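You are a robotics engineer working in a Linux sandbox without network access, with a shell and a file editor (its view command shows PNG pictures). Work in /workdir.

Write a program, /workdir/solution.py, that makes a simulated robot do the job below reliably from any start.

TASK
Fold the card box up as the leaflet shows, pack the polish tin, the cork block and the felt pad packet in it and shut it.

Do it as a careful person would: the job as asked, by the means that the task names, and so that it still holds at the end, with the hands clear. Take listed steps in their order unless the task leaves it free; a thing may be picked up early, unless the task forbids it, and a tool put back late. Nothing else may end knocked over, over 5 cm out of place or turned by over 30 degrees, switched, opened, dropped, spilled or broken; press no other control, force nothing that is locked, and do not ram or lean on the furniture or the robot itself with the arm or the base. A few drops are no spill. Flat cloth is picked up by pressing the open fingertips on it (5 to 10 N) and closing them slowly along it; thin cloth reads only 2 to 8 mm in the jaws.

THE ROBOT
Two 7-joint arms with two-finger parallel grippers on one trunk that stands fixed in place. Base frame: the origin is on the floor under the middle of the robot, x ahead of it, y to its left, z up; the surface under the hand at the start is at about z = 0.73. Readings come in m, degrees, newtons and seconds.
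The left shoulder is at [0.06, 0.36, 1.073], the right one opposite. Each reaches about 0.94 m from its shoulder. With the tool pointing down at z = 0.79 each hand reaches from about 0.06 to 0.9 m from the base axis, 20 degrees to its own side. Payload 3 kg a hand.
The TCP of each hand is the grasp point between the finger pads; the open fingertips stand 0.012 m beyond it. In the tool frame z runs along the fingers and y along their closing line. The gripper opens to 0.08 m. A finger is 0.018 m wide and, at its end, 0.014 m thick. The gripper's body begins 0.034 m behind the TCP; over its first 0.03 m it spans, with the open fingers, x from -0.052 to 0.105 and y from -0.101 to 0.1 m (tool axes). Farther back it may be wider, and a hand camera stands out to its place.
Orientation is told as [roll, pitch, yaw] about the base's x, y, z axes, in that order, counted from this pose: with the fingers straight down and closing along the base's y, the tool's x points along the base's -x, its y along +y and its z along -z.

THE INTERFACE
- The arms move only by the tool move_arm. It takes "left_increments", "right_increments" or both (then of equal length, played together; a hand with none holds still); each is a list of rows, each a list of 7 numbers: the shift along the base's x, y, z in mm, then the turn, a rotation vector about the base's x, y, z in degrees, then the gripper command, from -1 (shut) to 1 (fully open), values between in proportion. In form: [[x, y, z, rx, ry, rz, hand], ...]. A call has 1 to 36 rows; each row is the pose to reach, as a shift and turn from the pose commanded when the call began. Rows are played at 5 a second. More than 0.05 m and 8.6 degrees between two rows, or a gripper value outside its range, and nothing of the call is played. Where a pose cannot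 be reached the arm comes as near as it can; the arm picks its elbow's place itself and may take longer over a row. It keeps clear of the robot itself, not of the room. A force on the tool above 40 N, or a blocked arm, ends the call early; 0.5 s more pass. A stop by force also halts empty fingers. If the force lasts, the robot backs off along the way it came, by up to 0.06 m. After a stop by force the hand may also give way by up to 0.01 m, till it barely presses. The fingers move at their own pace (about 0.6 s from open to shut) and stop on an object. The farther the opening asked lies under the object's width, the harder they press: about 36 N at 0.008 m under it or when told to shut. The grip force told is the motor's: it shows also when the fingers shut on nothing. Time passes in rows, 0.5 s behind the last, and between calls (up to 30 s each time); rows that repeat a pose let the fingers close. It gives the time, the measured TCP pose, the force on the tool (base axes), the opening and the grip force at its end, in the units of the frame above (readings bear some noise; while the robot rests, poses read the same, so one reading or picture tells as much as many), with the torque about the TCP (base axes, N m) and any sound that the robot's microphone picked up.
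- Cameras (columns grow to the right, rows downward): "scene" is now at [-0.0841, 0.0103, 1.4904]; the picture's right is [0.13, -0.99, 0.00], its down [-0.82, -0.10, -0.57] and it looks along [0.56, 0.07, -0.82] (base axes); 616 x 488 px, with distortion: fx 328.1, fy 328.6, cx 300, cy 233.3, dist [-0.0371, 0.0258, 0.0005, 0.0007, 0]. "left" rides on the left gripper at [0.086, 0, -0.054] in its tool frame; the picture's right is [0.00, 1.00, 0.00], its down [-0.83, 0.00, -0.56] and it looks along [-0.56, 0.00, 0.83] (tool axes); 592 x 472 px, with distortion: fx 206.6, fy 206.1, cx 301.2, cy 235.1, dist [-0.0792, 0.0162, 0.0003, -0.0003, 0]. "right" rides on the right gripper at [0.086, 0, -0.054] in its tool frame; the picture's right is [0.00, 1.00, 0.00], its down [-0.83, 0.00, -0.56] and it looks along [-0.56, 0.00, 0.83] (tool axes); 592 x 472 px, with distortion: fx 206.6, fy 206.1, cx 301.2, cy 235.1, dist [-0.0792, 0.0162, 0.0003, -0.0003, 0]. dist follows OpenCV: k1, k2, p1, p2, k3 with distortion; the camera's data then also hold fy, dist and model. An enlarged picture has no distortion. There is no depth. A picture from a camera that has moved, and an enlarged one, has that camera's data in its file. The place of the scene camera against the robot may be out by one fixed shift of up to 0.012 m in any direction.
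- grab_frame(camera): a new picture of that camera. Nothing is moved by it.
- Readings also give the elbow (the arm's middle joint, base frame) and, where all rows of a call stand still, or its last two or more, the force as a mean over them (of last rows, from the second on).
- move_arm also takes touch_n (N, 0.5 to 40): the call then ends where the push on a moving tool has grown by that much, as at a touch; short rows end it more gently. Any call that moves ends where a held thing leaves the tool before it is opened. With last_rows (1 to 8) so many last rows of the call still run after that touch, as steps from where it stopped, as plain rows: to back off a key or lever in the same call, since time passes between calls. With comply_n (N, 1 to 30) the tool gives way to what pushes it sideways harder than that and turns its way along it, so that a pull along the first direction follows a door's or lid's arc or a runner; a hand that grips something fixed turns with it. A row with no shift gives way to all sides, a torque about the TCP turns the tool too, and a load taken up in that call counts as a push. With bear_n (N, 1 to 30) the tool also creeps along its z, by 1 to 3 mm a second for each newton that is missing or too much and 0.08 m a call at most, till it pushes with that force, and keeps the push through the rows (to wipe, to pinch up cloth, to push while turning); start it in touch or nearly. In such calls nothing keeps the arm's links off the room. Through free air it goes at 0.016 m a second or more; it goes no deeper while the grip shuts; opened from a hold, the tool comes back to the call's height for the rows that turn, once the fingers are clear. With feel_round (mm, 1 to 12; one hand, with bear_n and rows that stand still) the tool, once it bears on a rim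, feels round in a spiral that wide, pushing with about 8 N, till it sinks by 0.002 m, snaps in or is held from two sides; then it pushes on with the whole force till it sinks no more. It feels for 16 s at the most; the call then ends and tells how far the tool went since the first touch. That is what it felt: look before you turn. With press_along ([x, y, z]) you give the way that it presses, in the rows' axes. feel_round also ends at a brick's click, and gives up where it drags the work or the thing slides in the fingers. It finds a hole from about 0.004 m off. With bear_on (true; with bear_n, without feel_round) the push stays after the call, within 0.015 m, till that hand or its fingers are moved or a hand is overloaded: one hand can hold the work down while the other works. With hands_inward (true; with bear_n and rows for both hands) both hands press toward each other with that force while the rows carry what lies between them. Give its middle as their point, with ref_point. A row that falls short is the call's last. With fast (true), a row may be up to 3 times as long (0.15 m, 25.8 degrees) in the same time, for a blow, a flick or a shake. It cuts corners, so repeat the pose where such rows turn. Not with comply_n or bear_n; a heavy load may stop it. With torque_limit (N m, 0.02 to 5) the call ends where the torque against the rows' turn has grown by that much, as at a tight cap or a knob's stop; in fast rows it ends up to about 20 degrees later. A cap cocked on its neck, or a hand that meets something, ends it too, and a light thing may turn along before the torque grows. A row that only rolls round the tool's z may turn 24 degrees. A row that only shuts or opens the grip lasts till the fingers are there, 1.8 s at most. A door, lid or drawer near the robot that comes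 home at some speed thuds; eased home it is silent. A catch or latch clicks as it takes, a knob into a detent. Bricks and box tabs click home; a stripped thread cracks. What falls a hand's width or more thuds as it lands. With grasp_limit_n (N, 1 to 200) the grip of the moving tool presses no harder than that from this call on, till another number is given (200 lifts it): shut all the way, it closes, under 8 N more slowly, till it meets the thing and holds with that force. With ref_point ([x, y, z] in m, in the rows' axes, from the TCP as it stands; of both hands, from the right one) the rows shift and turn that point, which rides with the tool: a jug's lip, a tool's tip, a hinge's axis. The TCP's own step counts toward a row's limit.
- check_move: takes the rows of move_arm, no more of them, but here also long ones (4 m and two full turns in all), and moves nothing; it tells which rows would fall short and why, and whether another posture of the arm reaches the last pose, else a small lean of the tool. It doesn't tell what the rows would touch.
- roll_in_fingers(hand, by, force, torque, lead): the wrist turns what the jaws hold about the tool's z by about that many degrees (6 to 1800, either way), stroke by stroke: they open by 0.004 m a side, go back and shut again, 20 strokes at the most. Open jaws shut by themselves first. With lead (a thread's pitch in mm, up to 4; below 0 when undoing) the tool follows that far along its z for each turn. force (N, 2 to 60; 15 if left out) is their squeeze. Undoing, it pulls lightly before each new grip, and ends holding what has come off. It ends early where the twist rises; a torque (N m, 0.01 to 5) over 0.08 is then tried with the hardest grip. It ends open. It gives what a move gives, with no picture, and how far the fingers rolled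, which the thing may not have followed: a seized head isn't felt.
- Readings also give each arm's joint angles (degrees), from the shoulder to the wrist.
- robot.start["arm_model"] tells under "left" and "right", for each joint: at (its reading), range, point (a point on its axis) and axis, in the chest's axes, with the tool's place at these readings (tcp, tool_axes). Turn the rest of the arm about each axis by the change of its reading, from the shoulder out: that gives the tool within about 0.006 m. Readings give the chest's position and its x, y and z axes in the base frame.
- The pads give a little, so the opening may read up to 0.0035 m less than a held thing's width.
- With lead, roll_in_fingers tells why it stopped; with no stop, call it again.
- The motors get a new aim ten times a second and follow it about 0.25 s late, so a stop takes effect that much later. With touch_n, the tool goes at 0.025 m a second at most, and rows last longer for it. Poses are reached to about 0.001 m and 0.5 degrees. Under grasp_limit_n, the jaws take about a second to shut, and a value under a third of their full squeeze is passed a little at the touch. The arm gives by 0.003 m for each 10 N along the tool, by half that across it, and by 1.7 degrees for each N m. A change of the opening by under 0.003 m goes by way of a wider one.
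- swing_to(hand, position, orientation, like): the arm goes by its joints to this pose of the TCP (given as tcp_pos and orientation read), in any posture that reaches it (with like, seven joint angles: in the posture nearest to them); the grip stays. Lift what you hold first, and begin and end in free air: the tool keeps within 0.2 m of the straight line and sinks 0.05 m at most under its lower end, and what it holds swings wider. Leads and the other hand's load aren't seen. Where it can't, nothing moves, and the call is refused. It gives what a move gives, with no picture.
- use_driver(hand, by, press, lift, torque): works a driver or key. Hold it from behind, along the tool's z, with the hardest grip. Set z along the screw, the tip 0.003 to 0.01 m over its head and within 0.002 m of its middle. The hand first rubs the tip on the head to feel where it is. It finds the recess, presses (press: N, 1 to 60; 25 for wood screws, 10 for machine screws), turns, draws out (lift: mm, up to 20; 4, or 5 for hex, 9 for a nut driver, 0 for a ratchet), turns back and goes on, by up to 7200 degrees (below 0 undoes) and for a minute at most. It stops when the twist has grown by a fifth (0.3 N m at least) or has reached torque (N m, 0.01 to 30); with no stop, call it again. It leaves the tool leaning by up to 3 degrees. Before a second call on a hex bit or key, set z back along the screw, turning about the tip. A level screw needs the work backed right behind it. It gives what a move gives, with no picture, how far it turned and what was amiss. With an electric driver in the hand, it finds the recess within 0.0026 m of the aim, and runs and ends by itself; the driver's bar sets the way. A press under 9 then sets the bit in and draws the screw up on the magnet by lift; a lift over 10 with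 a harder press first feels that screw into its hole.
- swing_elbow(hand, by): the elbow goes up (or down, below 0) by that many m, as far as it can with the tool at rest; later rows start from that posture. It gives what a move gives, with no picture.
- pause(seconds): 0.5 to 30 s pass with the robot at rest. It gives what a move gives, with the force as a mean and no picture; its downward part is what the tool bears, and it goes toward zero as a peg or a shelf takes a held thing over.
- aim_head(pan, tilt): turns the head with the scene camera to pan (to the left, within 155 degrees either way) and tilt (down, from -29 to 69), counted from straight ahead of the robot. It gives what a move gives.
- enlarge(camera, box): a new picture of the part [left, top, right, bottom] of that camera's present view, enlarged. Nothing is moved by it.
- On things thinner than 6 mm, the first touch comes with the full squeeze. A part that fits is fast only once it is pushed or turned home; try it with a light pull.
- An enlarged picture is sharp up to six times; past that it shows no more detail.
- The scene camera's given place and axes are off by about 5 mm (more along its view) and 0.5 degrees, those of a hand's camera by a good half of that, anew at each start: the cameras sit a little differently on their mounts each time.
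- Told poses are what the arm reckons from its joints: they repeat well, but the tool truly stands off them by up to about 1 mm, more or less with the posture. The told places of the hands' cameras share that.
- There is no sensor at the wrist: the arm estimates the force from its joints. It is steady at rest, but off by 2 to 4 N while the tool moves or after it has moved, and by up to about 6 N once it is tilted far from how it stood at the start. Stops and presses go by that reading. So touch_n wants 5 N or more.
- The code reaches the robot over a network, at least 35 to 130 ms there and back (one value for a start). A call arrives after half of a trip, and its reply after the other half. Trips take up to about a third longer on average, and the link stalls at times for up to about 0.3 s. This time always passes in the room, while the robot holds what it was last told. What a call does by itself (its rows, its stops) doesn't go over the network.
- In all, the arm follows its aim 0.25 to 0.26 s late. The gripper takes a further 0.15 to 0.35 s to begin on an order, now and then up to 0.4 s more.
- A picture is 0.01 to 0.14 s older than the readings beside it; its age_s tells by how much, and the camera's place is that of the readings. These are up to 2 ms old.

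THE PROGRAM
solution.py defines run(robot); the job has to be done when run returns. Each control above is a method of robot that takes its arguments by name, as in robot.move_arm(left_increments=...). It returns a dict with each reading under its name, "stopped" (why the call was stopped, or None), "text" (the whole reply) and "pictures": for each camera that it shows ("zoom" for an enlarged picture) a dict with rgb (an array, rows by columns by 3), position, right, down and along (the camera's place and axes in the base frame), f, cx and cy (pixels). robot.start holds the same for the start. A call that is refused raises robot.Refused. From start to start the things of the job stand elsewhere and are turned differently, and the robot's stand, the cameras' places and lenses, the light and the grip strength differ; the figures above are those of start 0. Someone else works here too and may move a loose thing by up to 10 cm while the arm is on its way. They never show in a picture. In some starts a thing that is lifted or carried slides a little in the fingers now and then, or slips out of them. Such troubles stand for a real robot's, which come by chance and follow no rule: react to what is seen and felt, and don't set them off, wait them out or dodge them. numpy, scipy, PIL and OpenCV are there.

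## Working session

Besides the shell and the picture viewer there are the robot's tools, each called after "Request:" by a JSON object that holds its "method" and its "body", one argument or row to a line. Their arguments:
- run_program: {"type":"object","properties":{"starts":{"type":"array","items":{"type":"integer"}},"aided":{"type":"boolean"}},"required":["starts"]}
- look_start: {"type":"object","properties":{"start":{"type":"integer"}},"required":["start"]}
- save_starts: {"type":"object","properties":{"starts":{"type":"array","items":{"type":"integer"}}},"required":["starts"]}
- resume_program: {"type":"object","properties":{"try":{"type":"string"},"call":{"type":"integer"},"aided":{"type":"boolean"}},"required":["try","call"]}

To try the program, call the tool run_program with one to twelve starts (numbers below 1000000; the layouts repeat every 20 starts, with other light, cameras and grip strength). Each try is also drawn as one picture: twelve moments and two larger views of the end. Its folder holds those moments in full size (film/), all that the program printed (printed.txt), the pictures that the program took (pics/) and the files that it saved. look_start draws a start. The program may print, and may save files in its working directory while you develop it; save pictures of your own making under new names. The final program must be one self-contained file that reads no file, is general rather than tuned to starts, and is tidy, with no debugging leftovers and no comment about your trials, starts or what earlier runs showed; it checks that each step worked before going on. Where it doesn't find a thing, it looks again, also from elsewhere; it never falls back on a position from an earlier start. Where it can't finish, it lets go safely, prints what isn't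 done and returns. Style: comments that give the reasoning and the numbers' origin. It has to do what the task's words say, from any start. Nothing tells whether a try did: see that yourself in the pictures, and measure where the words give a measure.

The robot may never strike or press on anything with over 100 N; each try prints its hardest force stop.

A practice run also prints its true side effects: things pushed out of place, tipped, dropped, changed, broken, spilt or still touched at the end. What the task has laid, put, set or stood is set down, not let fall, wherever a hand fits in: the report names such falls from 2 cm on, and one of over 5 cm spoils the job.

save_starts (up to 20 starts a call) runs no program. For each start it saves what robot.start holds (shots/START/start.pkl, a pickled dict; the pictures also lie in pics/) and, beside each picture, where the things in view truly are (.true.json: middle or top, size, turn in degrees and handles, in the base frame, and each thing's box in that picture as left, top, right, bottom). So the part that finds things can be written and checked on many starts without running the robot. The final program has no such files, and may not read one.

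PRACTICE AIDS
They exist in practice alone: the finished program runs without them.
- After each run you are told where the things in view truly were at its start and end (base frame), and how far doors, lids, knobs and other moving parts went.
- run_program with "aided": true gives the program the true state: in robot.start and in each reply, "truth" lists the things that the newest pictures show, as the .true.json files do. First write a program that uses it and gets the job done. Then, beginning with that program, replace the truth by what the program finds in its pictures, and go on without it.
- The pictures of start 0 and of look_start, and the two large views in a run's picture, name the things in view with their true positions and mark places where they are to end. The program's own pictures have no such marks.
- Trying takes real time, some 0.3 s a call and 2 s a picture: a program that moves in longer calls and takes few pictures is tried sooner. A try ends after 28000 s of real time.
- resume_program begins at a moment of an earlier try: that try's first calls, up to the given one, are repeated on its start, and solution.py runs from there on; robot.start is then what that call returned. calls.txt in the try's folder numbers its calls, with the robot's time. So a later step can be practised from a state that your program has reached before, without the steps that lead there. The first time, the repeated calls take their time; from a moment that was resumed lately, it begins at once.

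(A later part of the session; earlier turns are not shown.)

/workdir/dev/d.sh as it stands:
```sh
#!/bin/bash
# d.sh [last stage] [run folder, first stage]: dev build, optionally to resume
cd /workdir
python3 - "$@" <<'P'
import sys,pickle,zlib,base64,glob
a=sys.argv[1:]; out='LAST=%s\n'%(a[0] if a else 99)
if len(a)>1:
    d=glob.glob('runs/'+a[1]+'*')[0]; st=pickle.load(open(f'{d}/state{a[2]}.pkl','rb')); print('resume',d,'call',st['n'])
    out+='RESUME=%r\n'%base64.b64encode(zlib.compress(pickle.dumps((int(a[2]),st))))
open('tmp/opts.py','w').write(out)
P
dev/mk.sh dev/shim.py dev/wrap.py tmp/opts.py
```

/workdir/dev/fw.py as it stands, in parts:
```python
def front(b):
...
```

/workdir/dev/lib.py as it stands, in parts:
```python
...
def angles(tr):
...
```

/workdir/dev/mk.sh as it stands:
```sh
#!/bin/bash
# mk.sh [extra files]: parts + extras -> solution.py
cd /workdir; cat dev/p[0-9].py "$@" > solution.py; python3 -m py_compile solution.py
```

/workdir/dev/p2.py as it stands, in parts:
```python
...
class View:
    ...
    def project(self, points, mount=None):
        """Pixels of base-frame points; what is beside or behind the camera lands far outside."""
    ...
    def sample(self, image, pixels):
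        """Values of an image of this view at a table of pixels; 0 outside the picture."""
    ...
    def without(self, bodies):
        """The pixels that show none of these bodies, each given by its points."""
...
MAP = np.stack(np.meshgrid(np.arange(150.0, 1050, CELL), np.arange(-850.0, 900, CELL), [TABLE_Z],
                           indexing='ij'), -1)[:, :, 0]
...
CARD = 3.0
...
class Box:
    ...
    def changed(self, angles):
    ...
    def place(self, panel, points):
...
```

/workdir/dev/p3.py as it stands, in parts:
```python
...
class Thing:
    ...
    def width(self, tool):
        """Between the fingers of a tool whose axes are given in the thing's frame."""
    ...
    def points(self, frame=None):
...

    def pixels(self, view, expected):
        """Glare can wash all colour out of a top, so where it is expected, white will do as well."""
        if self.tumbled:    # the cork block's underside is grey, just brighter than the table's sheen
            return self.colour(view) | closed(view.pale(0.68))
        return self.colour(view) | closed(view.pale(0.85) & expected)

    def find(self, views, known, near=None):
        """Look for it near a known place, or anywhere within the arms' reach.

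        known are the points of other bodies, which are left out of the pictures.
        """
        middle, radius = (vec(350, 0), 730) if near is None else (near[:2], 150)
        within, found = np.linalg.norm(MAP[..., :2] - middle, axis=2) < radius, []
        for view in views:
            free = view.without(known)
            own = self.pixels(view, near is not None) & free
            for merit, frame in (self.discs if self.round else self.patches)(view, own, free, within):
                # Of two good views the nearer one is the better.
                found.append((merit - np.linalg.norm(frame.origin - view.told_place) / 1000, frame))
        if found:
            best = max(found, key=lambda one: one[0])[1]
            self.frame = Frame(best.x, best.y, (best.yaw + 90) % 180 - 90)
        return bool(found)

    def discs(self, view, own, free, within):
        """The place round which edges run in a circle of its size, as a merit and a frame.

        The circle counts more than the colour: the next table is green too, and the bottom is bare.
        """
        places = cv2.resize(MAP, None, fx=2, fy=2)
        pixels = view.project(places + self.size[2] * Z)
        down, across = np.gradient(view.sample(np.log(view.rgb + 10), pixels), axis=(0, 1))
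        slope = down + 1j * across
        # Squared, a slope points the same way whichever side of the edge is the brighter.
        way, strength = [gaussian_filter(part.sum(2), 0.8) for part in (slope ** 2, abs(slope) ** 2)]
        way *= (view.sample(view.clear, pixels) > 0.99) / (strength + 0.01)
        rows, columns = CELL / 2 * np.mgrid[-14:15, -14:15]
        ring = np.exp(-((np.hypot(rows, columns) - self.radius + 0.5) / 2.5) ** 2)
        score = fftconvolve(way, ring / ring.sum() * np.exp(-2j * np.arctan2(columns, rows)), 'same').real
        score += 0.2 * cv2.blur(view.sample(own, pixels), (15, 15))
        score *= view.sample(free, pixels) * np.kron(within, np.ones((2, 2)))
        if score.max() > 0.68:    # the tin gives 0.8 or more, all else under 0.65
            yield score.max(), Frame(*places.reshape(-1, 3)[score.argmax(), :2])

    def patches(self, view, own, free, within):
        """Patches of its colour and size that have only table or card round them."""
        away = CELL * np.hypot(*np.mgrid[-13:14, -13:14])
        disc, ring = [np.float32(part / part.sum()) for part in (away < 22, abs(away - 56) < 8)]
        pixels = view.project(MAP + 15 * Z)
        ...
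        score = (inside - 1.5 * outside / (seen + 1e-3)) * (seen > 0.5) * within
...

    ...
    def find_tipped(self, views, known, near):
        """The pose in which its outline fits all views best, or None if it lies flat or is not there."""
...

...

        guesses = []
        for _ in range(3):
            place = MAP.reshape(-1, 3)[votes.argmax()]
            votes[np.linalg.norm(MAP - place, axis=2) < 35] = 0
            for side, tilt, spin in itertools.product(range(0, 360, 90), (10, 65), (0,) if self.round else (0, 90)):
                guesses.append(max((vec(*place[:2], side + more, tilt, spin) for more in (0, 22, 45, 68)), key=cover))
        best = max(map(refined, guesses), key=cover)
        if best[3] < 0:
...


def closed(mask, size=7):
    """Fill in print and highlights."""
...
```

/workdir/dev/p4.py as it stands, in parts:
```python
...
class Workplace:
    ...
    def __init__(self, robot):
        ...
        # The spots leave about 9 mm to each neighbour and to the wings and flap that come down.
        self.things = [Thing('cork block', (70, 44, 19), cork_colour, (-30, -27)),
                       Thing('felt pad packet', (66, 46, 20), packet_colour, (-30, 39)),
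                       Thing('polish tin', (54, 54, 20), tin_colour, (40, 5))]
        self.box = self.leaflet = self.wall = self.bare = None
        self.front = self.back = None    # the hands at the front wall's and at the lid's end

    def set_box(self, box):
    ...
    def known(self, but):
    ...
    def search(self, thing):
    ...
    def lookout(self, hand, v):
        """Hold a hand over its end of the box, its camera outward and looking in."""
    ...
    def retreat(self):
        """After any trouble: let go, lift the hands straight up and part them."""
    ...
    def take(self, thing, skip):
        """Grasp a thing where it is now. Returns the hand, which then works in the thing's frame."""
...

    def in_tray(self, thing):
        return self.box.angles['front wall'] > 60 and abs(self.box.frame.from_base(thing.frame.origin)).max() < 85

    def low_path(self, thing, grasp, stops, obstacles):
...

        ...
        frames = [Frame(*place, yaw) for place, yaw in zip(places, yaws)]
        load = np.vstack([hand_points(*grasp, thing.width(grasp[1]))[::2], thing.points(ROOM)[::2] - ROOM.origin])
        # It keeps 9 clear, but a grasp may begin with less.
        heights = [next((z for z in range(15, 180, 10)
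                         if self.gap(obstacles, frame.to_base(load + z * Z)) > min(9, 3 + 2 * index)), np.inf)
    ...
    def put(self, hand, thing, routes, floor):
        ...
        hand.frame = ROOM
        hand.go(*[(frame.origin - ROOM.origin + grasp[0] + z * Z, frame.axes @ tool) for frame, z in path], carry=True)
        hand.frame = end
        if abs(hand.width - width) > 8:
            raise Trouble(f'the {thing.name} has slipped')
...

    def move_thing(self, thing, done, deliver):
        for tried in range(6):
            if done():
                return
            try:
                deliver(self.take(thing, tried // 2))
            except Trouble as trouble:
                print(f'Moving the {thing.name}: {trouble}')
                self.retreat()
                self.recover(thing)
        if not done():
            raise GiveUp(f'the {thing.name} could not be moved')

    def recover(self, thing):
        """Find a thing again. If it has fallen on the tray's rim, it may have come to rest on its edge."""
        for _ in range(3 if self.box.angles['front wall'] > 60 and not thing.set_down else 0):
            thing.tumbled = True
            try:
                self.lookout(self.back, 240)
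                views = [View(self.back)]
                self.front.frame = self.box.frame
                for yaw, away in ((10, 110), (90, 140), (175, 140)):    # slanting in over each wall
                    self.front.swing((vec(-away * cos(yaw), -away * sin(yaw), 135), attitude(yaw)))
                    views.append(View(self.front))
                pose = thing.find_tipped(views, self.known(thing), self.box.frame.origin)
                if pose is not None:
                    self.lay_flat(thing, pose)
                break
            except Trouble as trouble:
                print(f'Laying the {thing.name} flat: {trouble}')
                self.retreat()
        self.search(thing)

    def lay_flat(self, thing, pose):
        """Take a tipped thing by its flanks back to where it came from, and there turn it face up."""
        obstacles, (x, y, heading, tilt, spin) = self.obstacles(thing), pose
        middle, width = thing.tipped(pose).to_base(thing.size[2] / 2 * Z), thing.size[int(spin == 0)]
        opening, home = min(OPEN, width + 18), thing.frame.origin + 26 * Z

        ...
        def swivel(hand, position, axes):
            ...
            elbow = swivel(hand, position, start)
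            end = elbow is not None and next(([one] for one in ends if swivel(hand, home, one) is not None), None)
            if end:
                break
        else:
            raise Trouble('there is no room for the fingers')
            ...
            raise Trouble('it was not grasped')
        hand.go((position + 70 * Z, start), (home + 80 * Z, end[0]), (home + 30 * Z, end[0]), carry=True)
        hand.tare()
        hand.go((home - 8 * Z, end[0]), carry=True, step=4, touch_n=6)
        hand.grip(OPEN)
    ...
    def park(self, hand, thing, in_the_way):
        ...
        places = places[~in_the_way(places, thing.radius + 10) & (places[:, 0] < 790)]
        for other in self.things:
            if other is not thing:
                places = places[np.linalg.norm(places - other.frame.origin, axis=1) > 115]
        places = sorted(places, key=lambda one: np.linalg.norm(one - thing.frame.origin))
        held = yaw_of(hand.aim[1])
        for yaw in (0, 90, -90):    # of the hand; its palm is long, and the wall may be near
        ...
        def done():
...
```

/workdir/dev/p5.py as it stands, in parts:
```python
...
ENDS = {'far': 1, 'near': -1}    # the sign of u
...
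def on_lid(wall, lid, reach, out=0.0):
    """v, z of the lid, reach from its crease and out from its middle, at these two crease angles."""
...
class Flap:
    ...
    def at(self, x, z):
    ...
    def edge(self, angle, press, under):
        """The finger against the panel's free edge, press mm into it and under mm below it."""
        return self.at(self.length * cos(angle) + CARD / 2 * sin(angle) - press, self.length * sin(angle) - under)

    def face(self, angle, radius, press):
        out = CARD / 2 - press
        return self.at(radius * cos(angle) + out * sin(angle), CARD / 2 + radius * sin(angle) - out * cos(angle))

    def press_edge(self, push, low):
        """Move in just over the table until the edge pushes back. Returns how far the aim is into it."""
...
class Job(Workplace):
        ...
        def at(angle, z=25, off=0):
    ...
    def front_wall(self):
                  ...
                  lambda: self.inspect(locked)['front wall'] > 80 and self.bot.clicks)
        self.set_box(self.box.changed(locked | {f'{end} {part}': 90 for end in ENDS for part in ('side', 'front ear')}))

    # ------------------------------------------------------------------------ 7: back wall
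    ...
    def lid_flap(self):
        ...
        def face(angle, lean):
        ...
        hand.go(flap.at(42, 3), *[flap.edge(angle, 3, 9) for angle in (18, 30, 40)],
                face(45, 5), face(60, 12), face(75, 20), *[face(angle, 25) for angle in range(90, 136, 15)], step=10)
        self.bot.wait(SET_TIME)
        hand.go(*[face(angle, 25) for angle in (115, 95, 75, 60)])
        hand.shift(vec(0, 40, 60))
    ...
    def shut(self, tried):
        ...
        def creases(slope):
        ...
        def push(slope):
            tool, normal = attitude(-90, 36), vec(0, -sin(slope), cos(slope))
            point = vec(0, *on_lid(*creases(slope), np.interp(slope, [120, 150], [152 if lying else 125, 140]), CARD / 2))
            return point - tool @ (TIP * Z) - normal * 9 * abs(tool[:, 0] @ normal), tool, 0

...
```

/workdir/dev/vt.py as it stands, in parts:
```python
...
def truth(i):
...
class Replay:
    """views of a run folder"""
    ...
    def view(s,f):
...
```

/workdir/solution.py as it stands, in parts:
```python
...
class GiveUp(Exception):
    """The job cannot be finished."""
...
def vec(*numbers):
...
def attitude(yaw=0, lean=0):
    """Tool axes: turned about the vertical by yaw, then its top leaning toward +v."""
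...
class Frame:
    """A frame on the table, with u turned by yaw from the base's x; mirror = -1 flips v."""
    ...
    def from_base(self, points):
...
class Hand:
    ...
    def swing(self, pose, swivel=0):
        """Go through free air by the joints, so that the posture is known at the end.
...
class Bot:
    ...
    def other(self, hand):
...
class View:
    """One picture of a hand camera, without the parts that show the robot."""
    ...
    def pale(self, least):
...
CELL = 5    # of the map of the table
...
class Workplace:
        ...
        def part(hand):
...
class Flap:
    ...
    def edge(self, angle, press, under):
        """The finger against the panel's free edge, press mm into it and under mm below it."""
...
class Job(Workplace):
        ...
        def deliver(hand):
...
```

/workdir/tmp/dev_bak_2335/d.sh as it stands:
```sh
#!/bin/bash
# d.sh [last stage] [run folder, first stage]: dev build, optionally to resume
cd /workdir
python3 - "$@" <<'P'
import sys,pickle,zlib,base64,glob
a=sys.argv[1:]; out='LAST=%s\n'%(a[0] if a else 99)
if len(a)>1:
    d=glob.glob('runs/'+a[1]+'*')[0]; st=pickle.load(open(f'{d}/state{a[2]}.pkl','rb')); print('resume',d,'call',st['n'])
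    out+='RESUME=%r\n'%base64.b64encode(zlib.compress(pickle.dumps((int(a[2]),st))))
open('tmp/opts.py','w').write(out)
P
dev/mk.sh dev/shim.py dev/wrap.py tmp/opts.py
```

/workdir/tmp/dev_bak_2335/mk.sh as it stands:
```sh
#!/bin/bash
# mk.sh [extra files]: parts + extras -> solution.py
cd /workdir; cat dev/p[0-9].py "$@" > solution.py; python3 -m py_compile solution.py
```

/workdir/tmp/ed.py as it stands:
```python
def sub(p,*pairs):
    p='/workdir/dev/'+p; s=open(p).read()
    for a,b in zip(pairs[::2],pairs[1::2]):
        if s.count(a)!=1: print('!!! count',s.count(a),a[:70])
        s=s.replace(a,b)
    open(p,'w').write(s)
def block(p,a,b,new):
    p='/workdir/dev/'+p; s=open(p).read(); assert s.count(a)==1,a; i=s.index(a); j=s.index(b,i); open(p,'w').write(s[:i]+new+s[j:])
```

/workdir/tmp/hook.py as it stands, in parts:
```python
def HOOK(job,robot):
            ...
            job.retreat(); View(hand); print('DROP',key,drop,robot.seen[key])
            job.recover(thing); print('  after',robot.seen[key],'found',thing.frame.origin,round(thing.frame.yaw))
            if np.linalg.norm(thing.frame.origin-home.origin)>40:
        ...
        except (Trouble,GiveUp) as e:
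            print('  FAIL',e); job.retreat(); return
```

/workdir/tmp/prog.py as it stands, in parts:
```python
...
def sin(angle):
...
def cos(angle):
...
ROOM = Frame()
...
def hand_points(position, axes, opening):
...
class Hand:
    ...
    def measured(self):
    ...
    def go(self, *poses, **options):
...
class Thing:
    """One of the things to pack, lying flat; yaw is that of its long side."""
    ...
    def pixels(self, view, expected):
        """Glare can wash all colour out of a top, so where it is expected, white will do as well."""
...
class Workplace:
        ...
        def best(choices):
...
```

View /workdir/tmp/m.png

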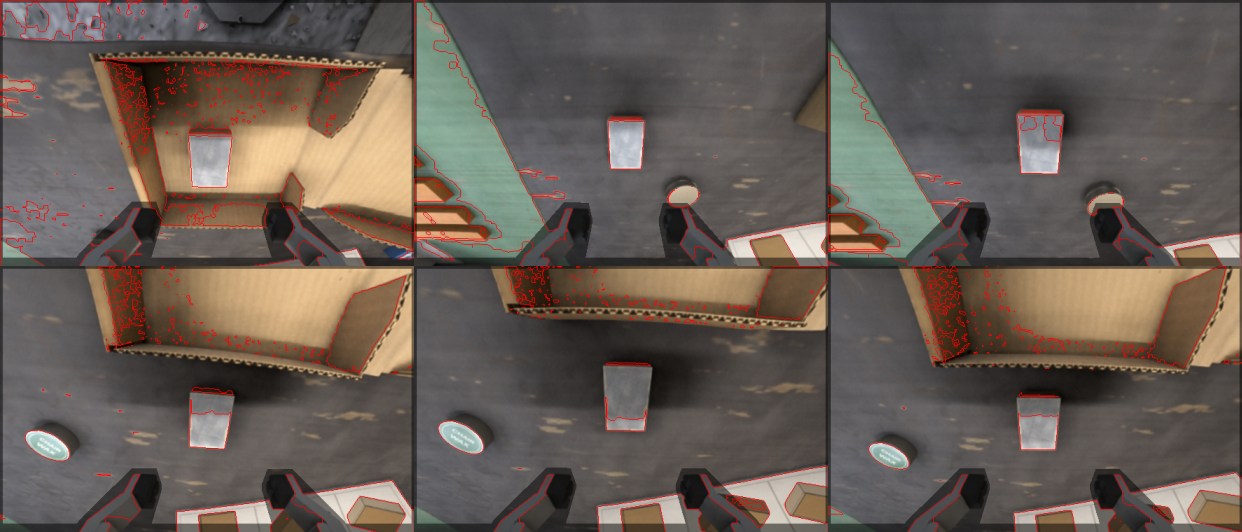

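```bash
cd /workdir && cp -r dev tmp/dev_bak_0040 && cat > tmp/ol.py <<'E'
import sys; sys.path.insert(0,'/workdir/dev')
from vt import *
import os,time
from scipy.ndimage import gaussian_filter
from multiprocessing import Pool
cv2.setNumThreads(1)
PL=cv2.resize(S.MAP,None,fx=2,fy=2)
def outl(th,view,own,free,within):
    w=np.kron(within,np.ones((2,2)))>0; r,c=np.nonzero(w); sl=np.s_[max(0,r.min()-20):r.max()+20,max(0,c.min()-20):c.max()+20]
    places=PL[sl]; pixels=view.project(places+th.size[2]*S.Z)
    down,across=np.gradient(view.sample(np.log(view.rgb+10),pixels),axis=(0,1)); slope=down+1j*across
    way,strength=[gaussian_filter(p.sum(2),0.8) for p in(slope**2,abs(slope)**2)]
    way*=(view.sample(view.clear,pixels)>0.99)/(strength+0.01)
    o=view.sample(own,pixels); ok=view.sample(free,pixels)*w[sl]
    g=2.5*np.mgrid[-18:19,-18:19]; best=np.full(ok.shape,-9.);by=np.zeros(ok.shape); bo=np.zeros(ok.shape)
    wr,wi=np.float32(way.real),np.float32(way.imag)
    for yaw in range(-90,90,6):
        p=(g[0]+1j*g[1])*np.exp(-1j*np.radians(yaw)); ex,ey=abs(p.real)-th.size[0]/2,abs(p.imag)-th.size[1]/2
        off=np.maximum(ex,ey); ring=np.exp(-(off/2.5)**2); k=ring/ring.sum()*np.where(ex>ey,1,-1)
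        s=cv2.filter2D(wr*S.cos(2*yaw)+wi*S.sin(2*yaw),-1,np.float32(k))
        ins=np.float32(off<-3); out=np.float32(abs(off-7)<3); col=cv2.filter2D(o,-1,ins/ins.sum()-out/out.sum())
        t=(s+0.3*col)*ok; m=t>best; best[m]=t[m]; by[m]=yaw; bo[m]=s[m]
    return places,best,by,bo
def one(d):
    R=Replay(d); out=[]; staged=not os.path.exists(d+'/v004.pkl')
    if not staged and not os.path.exists(d+'/state2.pkl'): return []
    st=pickle.load(open('/workdir/runs/044_start27/state9.pkl' if staged else d+'/state2.pkl','rb')); R.view(R.files[0])
    for h,x in zip(R.bot.hands,st['hands']): h.card_colour=x[2]; h.mount=x[1]
    lf=[np.float64(st['leaflet'])]
    log={l.split()[0]:l.split()[2] for l in open(d+'/log.txt') if ' grab ' in l}
    for f in R.files:
        who=log.get(str(int(f.split('/v')[-1][:-4])),'')
        if who[:3] not in('tak','put'): continue
        v=R.view(f)
        for th in (S.Thing('cork block',(70,44,19),S.cork_colour,(0,0)),S.Thing('felt pad packet',(66,46,20),S.packet_colour,(0,0))):
            t=v.truth.get(th.name)
            if not t or 10<t['tilt']<170: continue
            c=1000*np.array(t['centre'])
            if np.linalg.norm(v.hand.measured()[0][:2]-c[:2])>40: continue
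            P,b,y,o=outl(th,v,th.pixels(v,True),v.without(lf),np.linalg.norm(S.MAP[...,:2]-c[:2],axis=2)<150)
            dist=np.linalg.norm(P[...,:2]-c[:2],axis=2); i=(b*(dist<15)).argmax(); j=(b*(dist>25)).argmax()
            out.append((th.name[:4]+' '+who[:5]+(' UP' if t['tilt']>170 else ''),d[14:]+' '+v.n,[b.flat[i],o.flat[i],dist.flat[i],abs((y.flat[i]-t['yaw']+90)%180-90),b.flat[j]]))
    return out
if __name__=='__main__':
    ds=sorted(sum([glob.glob('/workdir/runs/%s*'%k) for k in('049','044','041','050','051','048')],[]))
    res=sum(Pool(2).map(one,ds,1),[]); np.set_printoptions(precision=2)
    for key in sorted({r[0] for r in res}):
        A=np.array([r[2] for r in res if r[0]==key]); print(key,len(A),*np.percentile(A,[0,50,100],axis=0))
E
OMP_NUM_THREADS=1 timeout 500 python3 tmp/ol.py
```

```text
cork put/H UP 1 [1.12 0.85 1.27 0.   0.41] [1.12 0.85 1.27 0.   0.41] [1.12 0.85 1.27 0.   0.41]
cork put/d 25 [0.65 0.36 0.79 0.   0.41] [0.69 0.41 2.26 1.   0.49] [0.76 0.47 4.65 3.   0.58]
cork put/p 19 [0.97 0.67 0.35 0.   0.43] [1.06 0.76 1.77 0.   0.48] [1.11 0.81 3.26 1.   0.65]
cork take/ 47 [0.98 0.68 0.35 0.   0.38] [1.04 0.74 1.46 1.   0.48] [1.1  0.8  3.95 2.   0.59]
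cork take/ UP 6 [0.83 0.7  1.27 0.   0.37] [0.92 0.81 2.47 1.   0.45] [0.97 0.82 3.95 1.   0.57]
felt put/d 24 [1.01 0.71 0.79 0.   0.46] [1.05 0.75 1.77 1.   0.51] [1.06 0.76 3.76 3.   0.55]
felt put/p 9 [0.94 0.67 0.79 0.   0.35] [1.09 0.79 1.77 0.   0.4 ] [1.09 0.81 3.18 1.   0.46]
felt take/ 36 [0.9  0.61 0.35 0.   0.32] [1.01 0.73 1.77 1.   0.36] [1.08 0.78 4.65 3.   0.58]
felt take/ UP 2 [1.02 0.72 2.26 0.   0.42] [1.04 0.75 2.42 0.5  0.45] [1.06 0.78 2.57 1.   0.48]
```

```bash
cd /workdir && python3 - <<'E'
import sys; sys.path.insert(0,'tmp')
from ed import *
block('p3.py',"    def discs(self","    def patches(self",'''    def outlines(self, view, own, free, within):
        """The place round which edges run as its top's do, as a merit and a frame.

        Colour counts less here: the next table is as green as the tin, and undersides are grey.
        """
        places = cv2.resize(MAP, None, fx=2, fy=2)
        pixels = view.project(places + self.size[2] * Z)
        down, across = np.gradient(view.sample(np.log(view.rgb + 10), pixels), axis=(0, 1))
        slope = down + 1j * across
        # Squared, a slope points the same way whichever side of the edge is the brighter.
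        way, strength = [gaussian_filter(part.sum(2), 0.8) for part in (slope ** 2, abs(slope) ** 2)]
        way *= (view.sample(view.clear, pixels) > 0.99) / (strength + 0.01)
        colour, allowed = view.sample(own, pixels), view.sample(free, pixels) * np.kron(within, np.ones((2, 2)))
        x, y = CELL / 2 * np.mgrid[-18:19, -18:19]
        for yaw in (0,) if self.round else range(-90, 90, 6):
            if self.round:
                off, normal = np.hypot(x, y) - self.radius + 0.5, np.arctan2(y, x)
            else:
                ends = abs(x * cos(yaw) + y * sin(yaw)) - self.size[0] / 2
                sides = abs(y * cos(yaw) - x * sin(yaw)) - self.size[1] / 2
                off, normal = np.maximum(ends, sides), np.radians(yaw + 90 * (sides > ends))
            rim, inside, outside = [part / part.sum() for part in
                                    (np.exp(-(off / 2.5) ** 2), off < -3, abs(off - 7) < 3)]
            score = allowed * (fftconvolve(way, rim * np.exp(-2j * normal), 'same').real
                               + 0.3 * fftconvolve(colour, inside - outside, 'same'))
            if score.max() > 0.63:    # the thing gives 0.65 to 1.1, and other edges up to 0.6
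                yield score.max(), Frame(*places.reshape(-1, 3)[score.argmax(), :2], yaw)

''')
sub('p3.py',"""            for merit, frame in (self.discs if self.round else self.patches)(view, own, free, within):
""","""            for merit, frame in method(view, own, free, within):
""","""        within, found = np.linalg.norm(MAP[..., :2] - middle, axis=2) < radius, []
""","""        within, found = np.linalg.norm(MAP[..., :2] - middle, axis=2) < radius, []
        method = self.outlines if self.round or self.tumbled and near is not None else self.patches
""")
E
python3 tmp/t1.py; OMP_NUM_THREADS=1 timeout 400 python3 tmp/rd3.py
dev/d.sh 12 044_start27 9; cat tmp/hook.py >> solution.py; echo "HOME1=(660,-60,0); DROPS=[(0,(94,-20,0)),(0,(0,-84,0)),(0,(84,-20,0)),(2,(0,-94,0)),(1,(86,-20,0)),(1,(0,-88,0))]" >> solution.py
```

```text
400 [-483, -176, 858] True [  3.8   1.2 -12. ]
409 [-530, -194, 1007] True [ 0.2  1.2 -9. ]
413 [-526, -192, 768] True [ 0.2  1.2 -9. ]
349 [-466, -169, 856] True [-0.8  1.8 -9. ]
353 [-452, -165, 550] True [ 1.8  1.8 -9. ]
366 [-467, -168, 770] True [ 1.8  1.8 -9. ]
survey 64 [ 4.3  6.8 12.7] 0.44770288467407227 [('044_start42', 13)]
tak 78 [1.5 2.8 4.3] 0.0 []
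put 66 [1.6 2.4 3.5] 0.0 []
resume runs/044_start27 call 310
```

Request:
{"method": "resume_program", "body": {
  "try": "044_start27",
  "call": 310,
  "aided": true
}}

```text
start 27: the program ran to its end; ended at 603 s after 43 calls; force stops 0; side effects: care cork was dropped, not set down; picture: runs/052_start27/film.png
truly, at the start (base frame, m): card box middle [0.607, -0.049, 0.731], turned 12.0 degrees; polish tin middle [0.553, -0.336, 0.74], turned 38.0 degrees; card box inside top [0.607, -0.047, 0.733], turned 12.0 degrees; cork block middle [0.62, -0.426, 0.739], turned 32.0 degrees; felt pad packet middle [0.653, 0.343, 0.74], turned -75.0 degrees; card box lid middle [0.561, 0.173, 0.731], turned to 0.0 degrees (shut 90.0, open 0.0); card box back wall middle [0.584, 0.064, 0.731], turned to -0.0 degrees (shut 90.0, open 0.0); card box left lid wing middle [0.462, 0.155, 0.731], turned to 0.0 degrees (shut 90.0, open 0.0); card box left back ear middle [0.476, 0.041, 0.731], turned to 0.0 degrees (shut 90.0, open 0.0); card box right lid wing middle [0.659, 0.196, 0.731], turned to 0.0 degrees (shut 90.0, open 0.0); card box left front ear middle [0.523, -0.186, 0.731], turned to -0.0 degrees (shut 90.0, open 0.0); card box lid flap middle [0.54, 0.276, 0.731], turned to 0.0 degrees (shut 90.0, open 0.0); card box right back ear middle [0.692, 0.086, 0.731], turned to 0.0 degrees (shut 90.0, open 0.0); card box inner wall middle [0.642, -0.216, 0.731], turned to 0.0 degrees (shut 90.0, open 0.0); card box wall top middle [0.636, -0.189, 0.731], turned to -0.0 degrees (shut 90.0, open 0.0); card box left side middle [0.499, -0.071, 0.731], turned to 0.0 degrees (shut 90.0, open 0.0)
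truly, at the end (base frame, m): card box middle [0.495, -0.105, 0.731], turned 1.0 degrees; polish tin middle [0.708, -0.33, 0.74], turned 39.0 degrees; card box inside top [0.495, -0.103, 0.733], turned 1.0 degrees; cork block middle [0.649, -0.105, 0.739], turned -170.0 degrees; felt pad packet middle [0.736, 0.341, 0.74], turned 0.0 degrees; card box lid flap middle [0.492, 0.192, 0.828], turned to 74.5 degrees (shut 90.0, open 0.0); card box wall top middle [0.496, -0.193, 0.779], turned to 90.9 degrees (shut 90.0, open 0.0); card box left front ear middle [0.439, -0.194, 0.756], turned to 89.6 degrees (shut 90.0, open 0.0); card box left lid wing middle [0.414, 0.109, 0.798], turned to 98.1 degrees (shut 90.0, open 0.0); card box front wall middle [0.496, -0.197, 0.756], turned to 89.4 degrees (shut 90.0, open 0.0); card box inner wall middle [0.496, -0.189, 0.756], turned to 88.2 degrees (shut 90.0, open 0.0); card box lid middle [0.493, 0.113, 0.779], turned to -1.7 degrees (shut 90.0, open 0.0); card box right front ear middle [0.554, -0.193, 0.756], turned to 89.6 degrees (shut 90.0, open 0.0); card box left side middle [0.409, -0.106, 0.756], turned to 90.0 degrees (shut 90.0, open 0.0); card box right lid wing middle [0.572, 0.11, 0.798], turned to 98.4 degrees (shut 90.0, open 0.0); card box right side middle [0.582, -0.104, 0.756], turned to 89.3 degrees (shut 90.0, open 0.0)
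truly, parts that move: card box lid turns from 90 (shut) to 0 (open) degrees: 0 at the start, -1.7 to 0 on the way, -1.7 at the end; card box back wall turns from 90 (shut) to 0 (open) degrees: -0 at the start, -0 to 21.8 on the way, 21.8 at the end; card box left lid wing turns from 90 (shut) to 0 (open) degrees: 0 at the start, 0 to 98.1 on the way, 98.1 at the end; card box left back ear turns from 90 (shut) to 0 (open) degrees: 0 at the start, 0 to 91.3 on the way, 91.3 at the end; card box right lid wing turns from 90 (shut) to 0 (open) degrees: 0 at the start, 0 to 98.4 on the way, 98.4 at the end; card box left front ear turns from 90 (shut) to 0 (open) degrees: -0 at the start, -0 to 89.6 on the way, 89.6 at the end; card box lid flap turns from 90 (shut) to 0 (open) degrees: 0 at the start, 0 to 74.5 on the way, 74.5 at the end; card box right back ear turns from 90 (shut) to 0 (open) degrees: 0 at the start, 0 to 91.8 on the way, 91.8 at the end
DROP cork (94, -20, 0) 649,-105,739,y-170,t180
  tipped None
  after 649,-105,739,y-170,t180 found [ 175. -262.  730.] -15
  FAIL the left hand finds no way to [ 175. -262.  910.]
```

```bash
cd /workdir && python3 - <<'E'
import sys; sys.path.insert(0,'tmp')
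from ed import *
block('p3.py',"    def pixels(self, view, expected):","        within, found =",'''    def pixels(self, view, expected):
        """Where it is expected, pale will do too: glare washes out a top, and an underside is grey."""
        return self.colour(view) | closed(view.pale(0.68 if self.tumbled else 0.85) & expected)

    def find(self, views, known, near=None, radius=150):
        """Look for it near a known place, or anywhere within the arms' reach.

        known are the points of other bodies, which are left out of the pictures.
        """
        middle, radius = (vec(350, 0), 730) if near is None else (near[:2], radius)
''')
block('p4.py',"    def move_thing(self","    def lay_flat(self",'''    def move_thing(self, thing, done, deliver):
        for tried in range(6):
            if done():
                return
            try:
                deliver(self.take(thing, tried // 2))
            except Trouble as trouble:
                print(f'Moving the {thing.name}: {trouble}')
                away = min(np.linalg.norm(hand.measured()[0] - self.box.frame.origin) for hand in self.bot.hands)
                self.retreat()
                at_rim = self.box.angles['front wall'] > 60 and not thing.set_down and away < 200
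                if not (at_rim and self.recover(thing)):
                    self.search(thing)
        if not done():
            raise GiveUp(f'the {thing.name} could not be moved')

    def recover(self, thing):
        """Find a thing that may have fallen on the tray's rim and so turned over or on its edge."""
        thing.tumbled, middle = True, self.box.frame.origin
        for _ in range(3):
            try:
                self.lookout(self.back, 240)
                views = [View(self.back)]
                self.front.frame = self.box.frame
                for yaw, away in ((10, 110), (90, 140), (175, 140)):    # slanting in over each wall
                    self.front.swing((vec(-away * cos(yaw), -away * sin(yaw), 135), attitude(yaw)))
                    views.append(View(self.front))
                pose = thing.find_tipped(views, self.known(thing), middle)
                if pose is None:
                    return thing.find(views, self.known(thing), middle, 260)
                self.lay_flat(thing, pose)
                return True
            except Trouble as trouble:
                print(f'Laying the {thing.name} flat: {trouble}')
                self.retreat()
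        return False

''')
E
sed -i 's/job.recover(thing); print/print("  rec",job.recover(thing)); print/' tmp/hook.py
dev/d.sh 12 044_start27 9; cat tmp/hook.py >> solution.py; echo "HOME1=(660,-60,0); DROPS=[(0,(94,-20,0)),(0,(0,-84,0)),(0,(84,-20,0)),(2,(0,-94,0)),(1,(86,-20,0)),(1,(0,-88,0))]" >> solution.py
```

```text
resume runs/044_start27 call 310
```

Request:
{"method": "resume_program", "body": {
  "try": "044_start27",
  "call": 310,
  "aided": true
}}

```text
start 27: the program ran to its end; ended at 563 s after 13 calls; force stops 0; side effects: care cork was dropped, not set down; cork block was let fall 6 cm into its place; picture: runs/053_start27/film.png
truly, at the start (base frame, m): card box middle [0.607, -0.049, 0.731], turned 12.0 degrees; polish tin middle [0.553, -0.336, 0.74], turned 38.0 degrees; card box inside top [0.607, -0.047, 0.733], turned 12.0 degrees; cork block middle [0.62, -0.426, 0.739], turned 32.0 degrees; felt pad packet middle [0.653, 0.343, 0.74], turned -75.0 degrees; card box lid middle [0.561, 0.173, 0.731], turned to 0.0 degrees (shut 90.0, open 0.0); card box back wall middle [0.584, 0.064, 0.731], turned to -0.0 degrees (shut 90.0, open 0.0); card box left lid wing middle [0.462, 0.155, 0.731], turned to 0.0 degrees (shut 90.0, open 0.0); card box left back ear middle [0.476, 0.041, 0.731], turned to 0.0 degrees (shut 90.0, open 0.0); card box right lid wing middle [0.659, 0.196, 0.731], turned to 0.0 degrees (shut 90.0, open 0.0); card box left front ear middle [0.523, -0.186, 0.731], turned to -0.0 degrees (shut 90.0, open 0.0); card box lid flap middle [0.54, 0.276, 0.731], turned to 0.0 degrees (shut 90.0, open 0.0); card box right back ear middle [0.692, 0.086, 0.731], turned to 0.0 degrees (shut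 90.0, open 0.0); card box inner wall middle [0.642, -0.216, 0.731], turned to 0.0 degrees (shut 90.0, open 0.0); card box wall top middle [0.636, -0.189, 0.731], turned to -0.0 degrees (shut 90.0, open 0.0); card box left side middle [0.499, -0.071, 0.731], turned to 0.0 degrees (shut 90.0, open 0.0)
truly, at the end (base frame, m): card box middle [0.495, -0.105, 0.731], turned 1.0 degrees; polish tin middle [0.708, -0.33, 0.74], turned 39.0 degrees; card box inside top [0.495, -0.103, 0.733], turned 1.0 degrees; cork block middle [0.61, -0.343, 0.739], turned 37.0 degrees; felt pad packet middle [0.736, 0.341, 0.74], turned 0.0 degrees; card box lid flap middle [0.492, 0.192, 0.828], turned to 74.5 degrees (shut 90.0, open 0.0); card box wall top middle [0.496, -0.193, 0.779], turned to 90.9 degrees (shut 90.0, open 0.0); card box left lid wing middle [0.414, 0.109, 0.798], turned to 98.1 degrees (shut 90.0, open 0.0); card box front wall middle [0.496, -0.197, 0.756], turned to 89.4 degrees (shut 90.0, open 0.0); card box inner wall middle [0.496, -0.189, 0.756], turned to 88.2 degrees (shut 90.0, open 0.0); card box lid middle [0.493, 0.113, 0.779], turned to -1.7 degrees (shut 90.0, open 0.0); card box left side middle [0.409, -0.106, 0.756], turned to 90.0 degrees (shut 90.0, open 0.0); card box right lid wing middle [0.572, 0.11, 0.798], turned to 98.4 degrees (shut 90.0, open 0.0); card box right side middle [0.582, -0.104, 0.756], turned to 89.3 degrees (shut 90.0, open 0.0)
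truly, parts that move: card box lid turns from 90 (shut) to 0 (open) degrees: 0 at the start, -1.7 to 0 on the way, -1.7 at the end; card box back wall turns from 90 (shut) to 0 (open) degrees: -0 at the start, -0 to 21.8 on the way, 21.8 at the end; card box left lid wing turns from 90 (shut) to 0 (open) degrees: 0 at the start, 0 to 98.1 on the way, 98.1 at the end; card box left back ear turns from 90 (shut) to 0 (open) degrees: 0 at the start, 0 to 91.3 on the way, 91.3 at the end; card box right lid wing turns from 90 (shut) to 0 (open) degrees: 0 at the start, 0 to 98.4 on the way, 98.4 at the end; card box left front ear turns from 90 (shut) to 0 (open) degrees: -0 at the start, -0 to -0 on the way, -0 at the end; card box lid flap turns from 90 (shut) to 0 (open) degrees: 0 at the start, 0 to 74.5 on the way, 74.5 at the end; card box right back ear turns from 90 (shut) to 0 (open) degrees: 0 at the start, 0 to 91.8 on the way, 91.8 at the end
  FAIL stopped in row 11 (right hand): the held thing left the tool; the commanded pose is now the measured one
```

```bash
cd /workdir && sed -i "s/print('  FAIL',e); job.retreat(); return/print('  FAIL',e); job.retreat()\n            if 'left the tool' not in str(e): return\n            job.search(thing)/" tmp/hook.py
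dev/d.sh 12 044_start27 9; cat tmp/hook.py >> solution.py; echo "HOME1=(660,-60,0); DROPS=[(2,(0,-94,0)),(0,(94,-20,0)),(0,(0,-84,0)),(0,(84,-20,0)),(1,(86,-20,0)),(1,(0,-88,0)),(2,(88,-20,0))]" >> solution.py; python3 -m py_compile solution.py
```

```text
resume runs/044_start27 call 310
```

Request:
{"method": "resume_program", "body": {
  "try": "044_start27",
  "call": 310,
  "aided": true
}}

```text
start 27: the program ran to its end; ended at 975 s after 268 calls; force stops 0; side effects: none; picture: runs/054_start27/film.png
truly, at the start (base frame, m): card box middle [0.607, -0.049, 0.731], turned 12.0 degrees; polish tin middle [0.553, -0.336, 0.74], turned 38.0 degrees; card box inside top [0.607, -0.047, 0.733], turned 12.0 degrees; cork block middle [0.62, -0.426, 0.739], turned 32.0 degrees; felt pad packet middle [0.653, 0.343, 0.74], turned -75.0 degrees; card box lid middle [0.561, 0.173, 0.731], turned to 0.0 degrees (shut 90.0, open 0.0); card box back wall middle [0.584, 0.064, 0.731], turned to -0.0 degrees (shut 90.0, open 0.0); card box left lid wing middle [0.462, 0.155, 0.731], turned to 0.0 degrees (shut 90.0, open 0.0); card box left back ear middle [0.476, 0.041, 0.731], turned to 0.0 degrees (shut 90.0, open 0.0); card box right lid wing middle [0.659, 0.196, 0.731], turned to 0.0 degrees (shut 90.0, open 0.0); card box left front ear middle [0.523, -0.186, 0.731], turned to -0.0 degrees (shut 90.0, open 0.0); card box lid flap middle [0.54, 0.276, 0.731], turned to 0.0 degrees (shut 90.0, open 0.0); card box right back ear middle [0.692, 0.086, 0.731], turned to 0.0 degrees (shut 90.0, open 0.0); card box inner wall middle [0.642, -0.216, 0.731], turned to 0.0 degrees (shut 90.0, open 0.0); card box wall top middle [0.636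, -0.189, 0.731], turned to -0.0 degrees (shut 90.0, open 0.0); card box left side middle [0.499, -0.071, 0.731], turned to 0.0 degrees (shut 90.0, open 0.0)
truly, at the end (base frame, m): card box middle [0.496, -0.105, 0.731], turned 1.0 degrees; polish tin middle [0.709, -0.332, 0.74], turned 160.0 degrees; card box inside top [0.496, -0.103, 0.733], turned 1.0 degrees; cork block middle [0.605, -0.31, 0.739], turned 125.0 degrees; felt pad packet middle [0.495, -0.192, 0.791], turned -179.0 degrees; card box right front ear middle [0.554, -0.192, 0.756], turned to 89.6 degrees (shut 90.0, open 0.0); card box wall top middle [0.497, -0.193, 0.779], turned to 90.9 degrees (shut 90.0, open 0.0); card box front wall middle [0.497, -0.196, 0.756], turned to 89.4 degrees (shut 90.0, open 0.0); card box inner wall middle [0.497, -0.189, 0.756], turned to 88.2 degrees (shut 90.0, open 0.0); card box right side middle [0.582, -0.104, 0.756], turned to 89.3 degrees (shut 90.0, open 0.0); card box lid flap middle [0.492, 0.192, 0.828], turned to 74.5 degrees (shut 90.0, open 0.0); card box left lid wing middle [0.414, 0.109, 0.798], turned to 98.1 degrees (shut 90.0, open 0.0); card box right back ear middle [0.554, -0.017, 0.756], turned to 91.8 degrees (shut 90.0, open 0.0); card box lid middle [0.493, 0.113, 0.779], turned to -1.8 degrees (shut 90.0, open 0.0); card box left side middle [0.409, -0.106, 0.756], turned to 89.9 degrees (shut 90.0, open 0.0); card box right lid wing middle [0.572, 0.11, 0.798], turned to 98.4 degrees (shut 90.0, open 0.0)
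truly, parts that move: card box lid turns from 90 (shut) to 0 (open) degrees: 0 at the start, -1.8 to 0 on the way, -1.8 at the end; card box back wall turns from 90 (shut) to 0 (open) degrees: -0 at the start, -0 to 21.9 on the way, 21.9 at the end; card box left lid wing turns from 90 (shut) to 0 (open) degrees: 0 at the start, 0 to 98.1 on the way, 98.1 at the end; card box left back ear turns from 90 (shut) to 0 (open) degrees: 0 at the start, 0 to 91.3 on the way, 91.3 at the end; card box right lid wing turns from 90 (shut) to 0 (open) degrees: 0 at the start, 0 to 98.4 on the way, 98.4 at the end; card box left front ear turns from 90 (shut) to 0 (open) degrees: -0 at the start, -0 to 89.6 on the way, 89.6 at the end; card box lid flap turns from 90 (shut) to 0 (open) degrees: 0 at the start, 0 to 74.5 on the way, 74.5 at the end; card box right back ear turns from 90 (shut) to 0 (open) degrees: 0 at the start, 0 to 91.8 on the way, 91.8 at the end
DROP poli (0, -94, 0) 499,-274,740,y-39,t180
  tipped [ 493. -273.  130.  113.    0.]
  rec True
  after 706,-330,740,y-40,t180 found [ 706.2 -331.2  730. ] 0
DROP cork (94, -20, 0) 659,-119,739,y-170,t180
  tipped None
  rec True
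  after 659,-119,739,y-170,t180 found [ 658.8 -118.8  730. ] 12
  home 619,-424,739,y179,t180
DROP cork (0, -84, 0) 499,-145,742,y179,t0
  tipped None
  rec True
  after 499,-145,742,y179,t0 found [ 496.2 -143.8  730. ] 0
  home 618,-424,739,y90,t0
  FAIL stopped in row 14 (right hand): the held thing left the tool; the commanded pose is now the measured one
DROP felt (86, -20, 0) 514,-125,743,y-179,t180
  tipped None
  rec True
  after 514,-125,743,y-179,t180 found [ 513.8 -128.8  730. ] 0
  home 658,-59,740,y-179,t180
DROP felt (0, -88, 0) 495,-192,791,y-179,t180
  tipped [ 503. -183.  276.   81.    0.]
Laying the felt pad packet flat: there is no room for the fingers
  tipped [ 503. -183.  276.   81.    0.]
Laying the felt pad packet flat: there is no room for the fingers
  tipped [ 503. -183.  272.   81.    0.]
Laying the felt pad packet flat: there is no room for the fingers
  rec False
  after 495,-192,791,y-179,t180 found [658.8 -58.8 730. ] 0
DROP poli (88, -20, 0) 654,-123,740,y-140,t0
  tipped None
  rec True
  after 654,-123,740,y-140,t0 found [ 656.2 -123.8  730. ] 0
  home 709,-332,740,y160,t0
```

```bash
cd /workdir && python3 - <<'E'
import sys; sys.path.insert(0,'tmp')
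from ed import *
sub('p4.py',"""        self.things = [Thing('cork block', (70, 44, 19), cork_colour, (-30, -27)),
                       Thing('felt pad packet', (66, 46, 20), packet_colour, (-30, 39)),
                       Thing('polish tin', (54, 54, 20), tin_colour, (40, 5))]
""","""        self.things = [Thing('polish tin', (54, 54, 20), tin_colour, (40, 5)),
                       Thing('cork block', (70, 44, 19), cork_colour, (-30, -27)),
                       Thing('felt pad packet', (66, 46, 20), packet_colour, (-30, 39))]
""")
E
grep -n "things\|cork" dev/mc.py dev/dry2.py | head -20; dev/mk.sh; awk 'length>112{print FILENAME": "FNR": "length}' dev/p*.py; python3 -m pyflakes solution.py 2>&1 | head
```

```text
dev/mc.py:9:    g=np.random.default_rng(seed); l=L[seed%20]; dx=g.uniform(-15,15); lf=l['lf']+[dx,g.uniform(-60,60),0]; foot=l['foot'][0]+dx; edge=min(l[k][0] for k in('tin','cork','felt'))-55+dx; edge=min(edge,foot-330); tree=S.cKDTree(lf)
dev/mc.py:17:    for t in job.things:
dev/mc.py:26:    for t in job.things: ok=ok&(np.linalg.norm(S.MAP-t.frame.origin,axis=2)>40)
dev/mc.py:27:    job.bare=(cv2.erode(np.uint8(ok),np.ones((15,15)))>0)&(S.MAP[...,0]>=min([t.frame.x for t in job.things]+[b.frame.x-60]))
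dev/mc.py:28:    return 'box %d,%d,%d,%d foot %d wall %d '%(b.frame.x,b.frame.y,yaw,m,foot,l['wall'])+' '.join('%s %d,%d,%d'%(t.name[:4],t.frame.x,t.frame.y,t.frame.yaw) for t in job.things)
dev/dry2.py:70:    [t.find(vs,[job.leaflet]) for t in job.things]
dev/dry2.py:71:    share,seen=S.table_map(vs,lambda v:v.table()|v.card()); job.bare=(cv2.erode(np.uint8((share>.7)&seen),np.ones((15,15)))>0)&(S.MAP[...,0]>=min([t.frame.x for t in job.things]+[box.frame.x-60]))
dev/dry2.py:77:    r.stage='s'; next(job.overviews()); before=[t.frame for t in job.things]
dev/dry2.py:85:            if k==1: print(i,'goal',job.box.frame.origin[:2],'wall',job.wall,*['%s %d,%d>%d,%d'%(t.name[:4],b.x,b.y,t.frame.x,t.frame.y) for t,b in zip(job.things,before) if b is not t.frame])
dev/p3.py: 163: 116
dev/p3.py: 164: 118
dev/p4.py: 256: 114
dev/p4.py: 269: 114
dev/p4.py: 289: 119
dev/p4.py: 315: 113
dev/p4.py: 366: 114
dev/p5.py: 50: 114
dev/p5.py: 54: 113
dev/p5.py: 282: 120
dev/p5.py: 357: 117
dev/p5.py: 441: 122
python3.13: No module named pyflakes
```

```bash
cd /workdir && python3 - <<'E'
import sys; sys.path.insert(0,'tmp')
from ed import *
sub('p3.py',"""            for side, tilt, spin in itertools.product(range(0, 360, 90), (10, 65), (0,) if self.round else (0, 90)):
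                guesses.append(max((vec(*place[:2], side + more, tilt, spin) for more in (0, 22, 45, 68)), key=cover))
""","""            for side, tilt, spin in itertools.product(range(0, 360, 90), (10, 65), spins):
                headings = side + vec(0, 22, 45, 68)
                guesses.append(max((vec(*place[:2], one, tilt, spin) for one in headings), key=cover))
""","        guesses = []\n","        guesses, spins = [], (0,) if self.round else (0, 90)\n")
sub('p4.py',"""        load = np.vstack([hand_points(*grasp, thing.width(grasp[1]))[::2], thing.points(ROOM)[::2] - ROOM.origin])
""","""        load = np.vstack([hand_points(*grasp, thing.width(grasp[1]))[::2],
                          thing.points(ROOM)[::2] - ROOM.origin])
""","""        hand.go(*[(frame.origin - ROOM.origin + grasp[0] + z * Z, frame.axes @ tool) for frame, z in path], carry=True)
""","""        hand.go(*[(frame.origin - ROOM.origin + grasp[0] + z * Z, frame.axes @ tool) for frame, z in path],
                carry=True)
""","""                away = min(np.linalg.norm(hand.measured()[0] - self.box.frame.origin) for hand in self.bot.hands)
""","""                away = min(np.linalg.norm(one.measured()[0] - self.box.frame.origin) for one in self.bot.hands)
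""","""            end = elbow is not None and next(([one] for one in ends if swivel(hand, home, one) is not None), None)
            if end:
                break
""","""            ends = [] if elbow is None else [one for one in ends if swivel(hand, home, one) is not None]
            if ends:
                break
""","(home + 80 * Z, end[0]), (home + 30 * Z, end[0])","(home + 80 * Z, ends[0]), (home + 30 * Z, ends[0])","(home - 8 * Z, end[0])","(home - 8 * Z, ends[0])")
sub('p5.py',"""        return self.at(self.length * cos(angle) + CARD / 2 * sin(angle) - press, self.length * sin(angle) - under)
""","""        x = self.length * cos(angle) + CARD / 2 * sin(angle)
        return self.at(x - press, self.length * sin(angle) - under)
""","""        return self.at(radius * cos(angle) + out * sin(angle), CARD / 2 + radius * sin(angle) - out * cos(angle))
""","""        return self.at(radius * cos(angle) + out * sin(angle),
                       CARD / 2 + radius * sin(angle) - out * cos(angle))
""","""        self.set_box(self.box.changed(locked | {f'{end} {part}': 90 for end in ENDS for part in ('side', 'front ear')}))
""","""        locked |= {f'{end} {part}': 90 for end in ENDS for part in ('side', 'front ear')}
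        self.set_box(self.box.changed(locked))
""","""                face(45, 5), face(60, 12), face(75, 20), *[face(angle, 25) for angle in range(90, 136, 15)], step=10)
""","""                face(45, 5), face(60, 12), face(75, 20), *[face(angle, 25) for angle in range(90, 136, 15)],
                step=10)
""","""            point = vec(0, *on_lid(*creases(slope), np.interp(slope, [120, 150], [152 if lying else 125, 140]), CARD / 2))
""","""            reach = np.interp(slope, [120, 150], [152 if lying else 125, 140])
            point = vec(0, *on_lid(*creases(slope), reach, CARD / 2))
""")
E
sed -n '256p' dev/p4.py; dev/mk.sh; awk 'length>112{print FILENAME": "FNR": "length}' dev/p*.py; OMP_NUM_THREADS=1 timeout 550 python3 dev/mc.py "range(160)" 2 2>&1 | tail -14
```

```text
        return self.box.angles['front wall'] > 60 and abs(self.box.frame.from_base(thing.frame.origin)).max() < 85
dev/p4.py: 256: 114
26 box 528,-65,4,1 foot 655 wall 559 poli 431,-403,0 cork 663,-402,-29 felt 692,244,81
    11:pack/take* leaf 1 | 11:pack/take leaf 2
102 box 704,-48,0,1 foot 850 wall 722 poli 635,-380,0 cork 724,-355,22 felt 669,503,63
    FAILED making room: the polish tin could not be moved | Moving the polish tin: there is no free place
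126 box 455,71,-1,-1 foot 641 wall 559 poli 600,-377,0 cork 687,-330,72 felt 667,322,51
    11:pack/take* leaf 1 | 11:pack/take leaf 2 | 11:pack/deliver/put leaf 3
```

```bash
cd /workdir && python3 - <<'E'
import sys; sys.path.insert(0,'tmp')
from ed import *
sub('p4.py',"""        return self.box.angles['front wall'] > 60 and abs(self.box.frame.from_base(thing.frame.origin)).max() < 85
""","""        return self.has_tray() and abs(self.box.frame.from_base(thing.frame.origin)).max() < 85
""","    def in_tray(self, thing):","""    def has_tray(self):
        return self.box.angles['front wall'] > 60

    def in_tray(self, thing):""","at_rim = self.box.angles['front wall'] > 60 and","at_rim = self.has_tray() and",
"""        for other in self.things:
            if other is not thing:
                places = places[np.linalg.norm(places - other.frame.origin, axis=1) > 115]
        places = sorted(places, key=lambda one: np.linalg.norm(one - thing.frame.origin))
""","""        # 115 between two things leaves room for the open fingers round both; closer is a last resort.
        spacing = cKDTree([other.frame.origin for other in self.things if other is not thing]).query(places)[0]
        way = np.linalg.norm(places - thing.frame.origin, axis=1)
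        places = places[np.lexsort((way, -np.minimum(spacing, 115)))]
""")
E
OMP_NUM_THREADS=1 timeout 550 python3 dev/mc.py "[102,26,126]+list(range(160,220))" 2 2>&1 | tail -14; dev/mk.sh; grep -c Spy solution.py
```

```text
102 box 704,-48,0,1 foot 850 wall 722 poli 635,-380,0 cork 724,-355,22 felt 669,503,63
    FAILED making room: the cork block could not be moved | Moving the cork block: there is no free place
26 box 528,-65,4,1 foot 655 wall 559 poli 431,-403,0 cork 663,-402,-29 felt 692,244,81
    11:pack/take* leaf 1 | 11:pack/take leaf 2
126 box 455,71,-1,-1 foot 641 wall 559 poli 600,-377,0 cork 687,-330,72 felt 667,322,51
    11:pack/take* leaf 1 | 11:pack/take leaf 2 | 11:pack/deliver/put leaf 3
0
```

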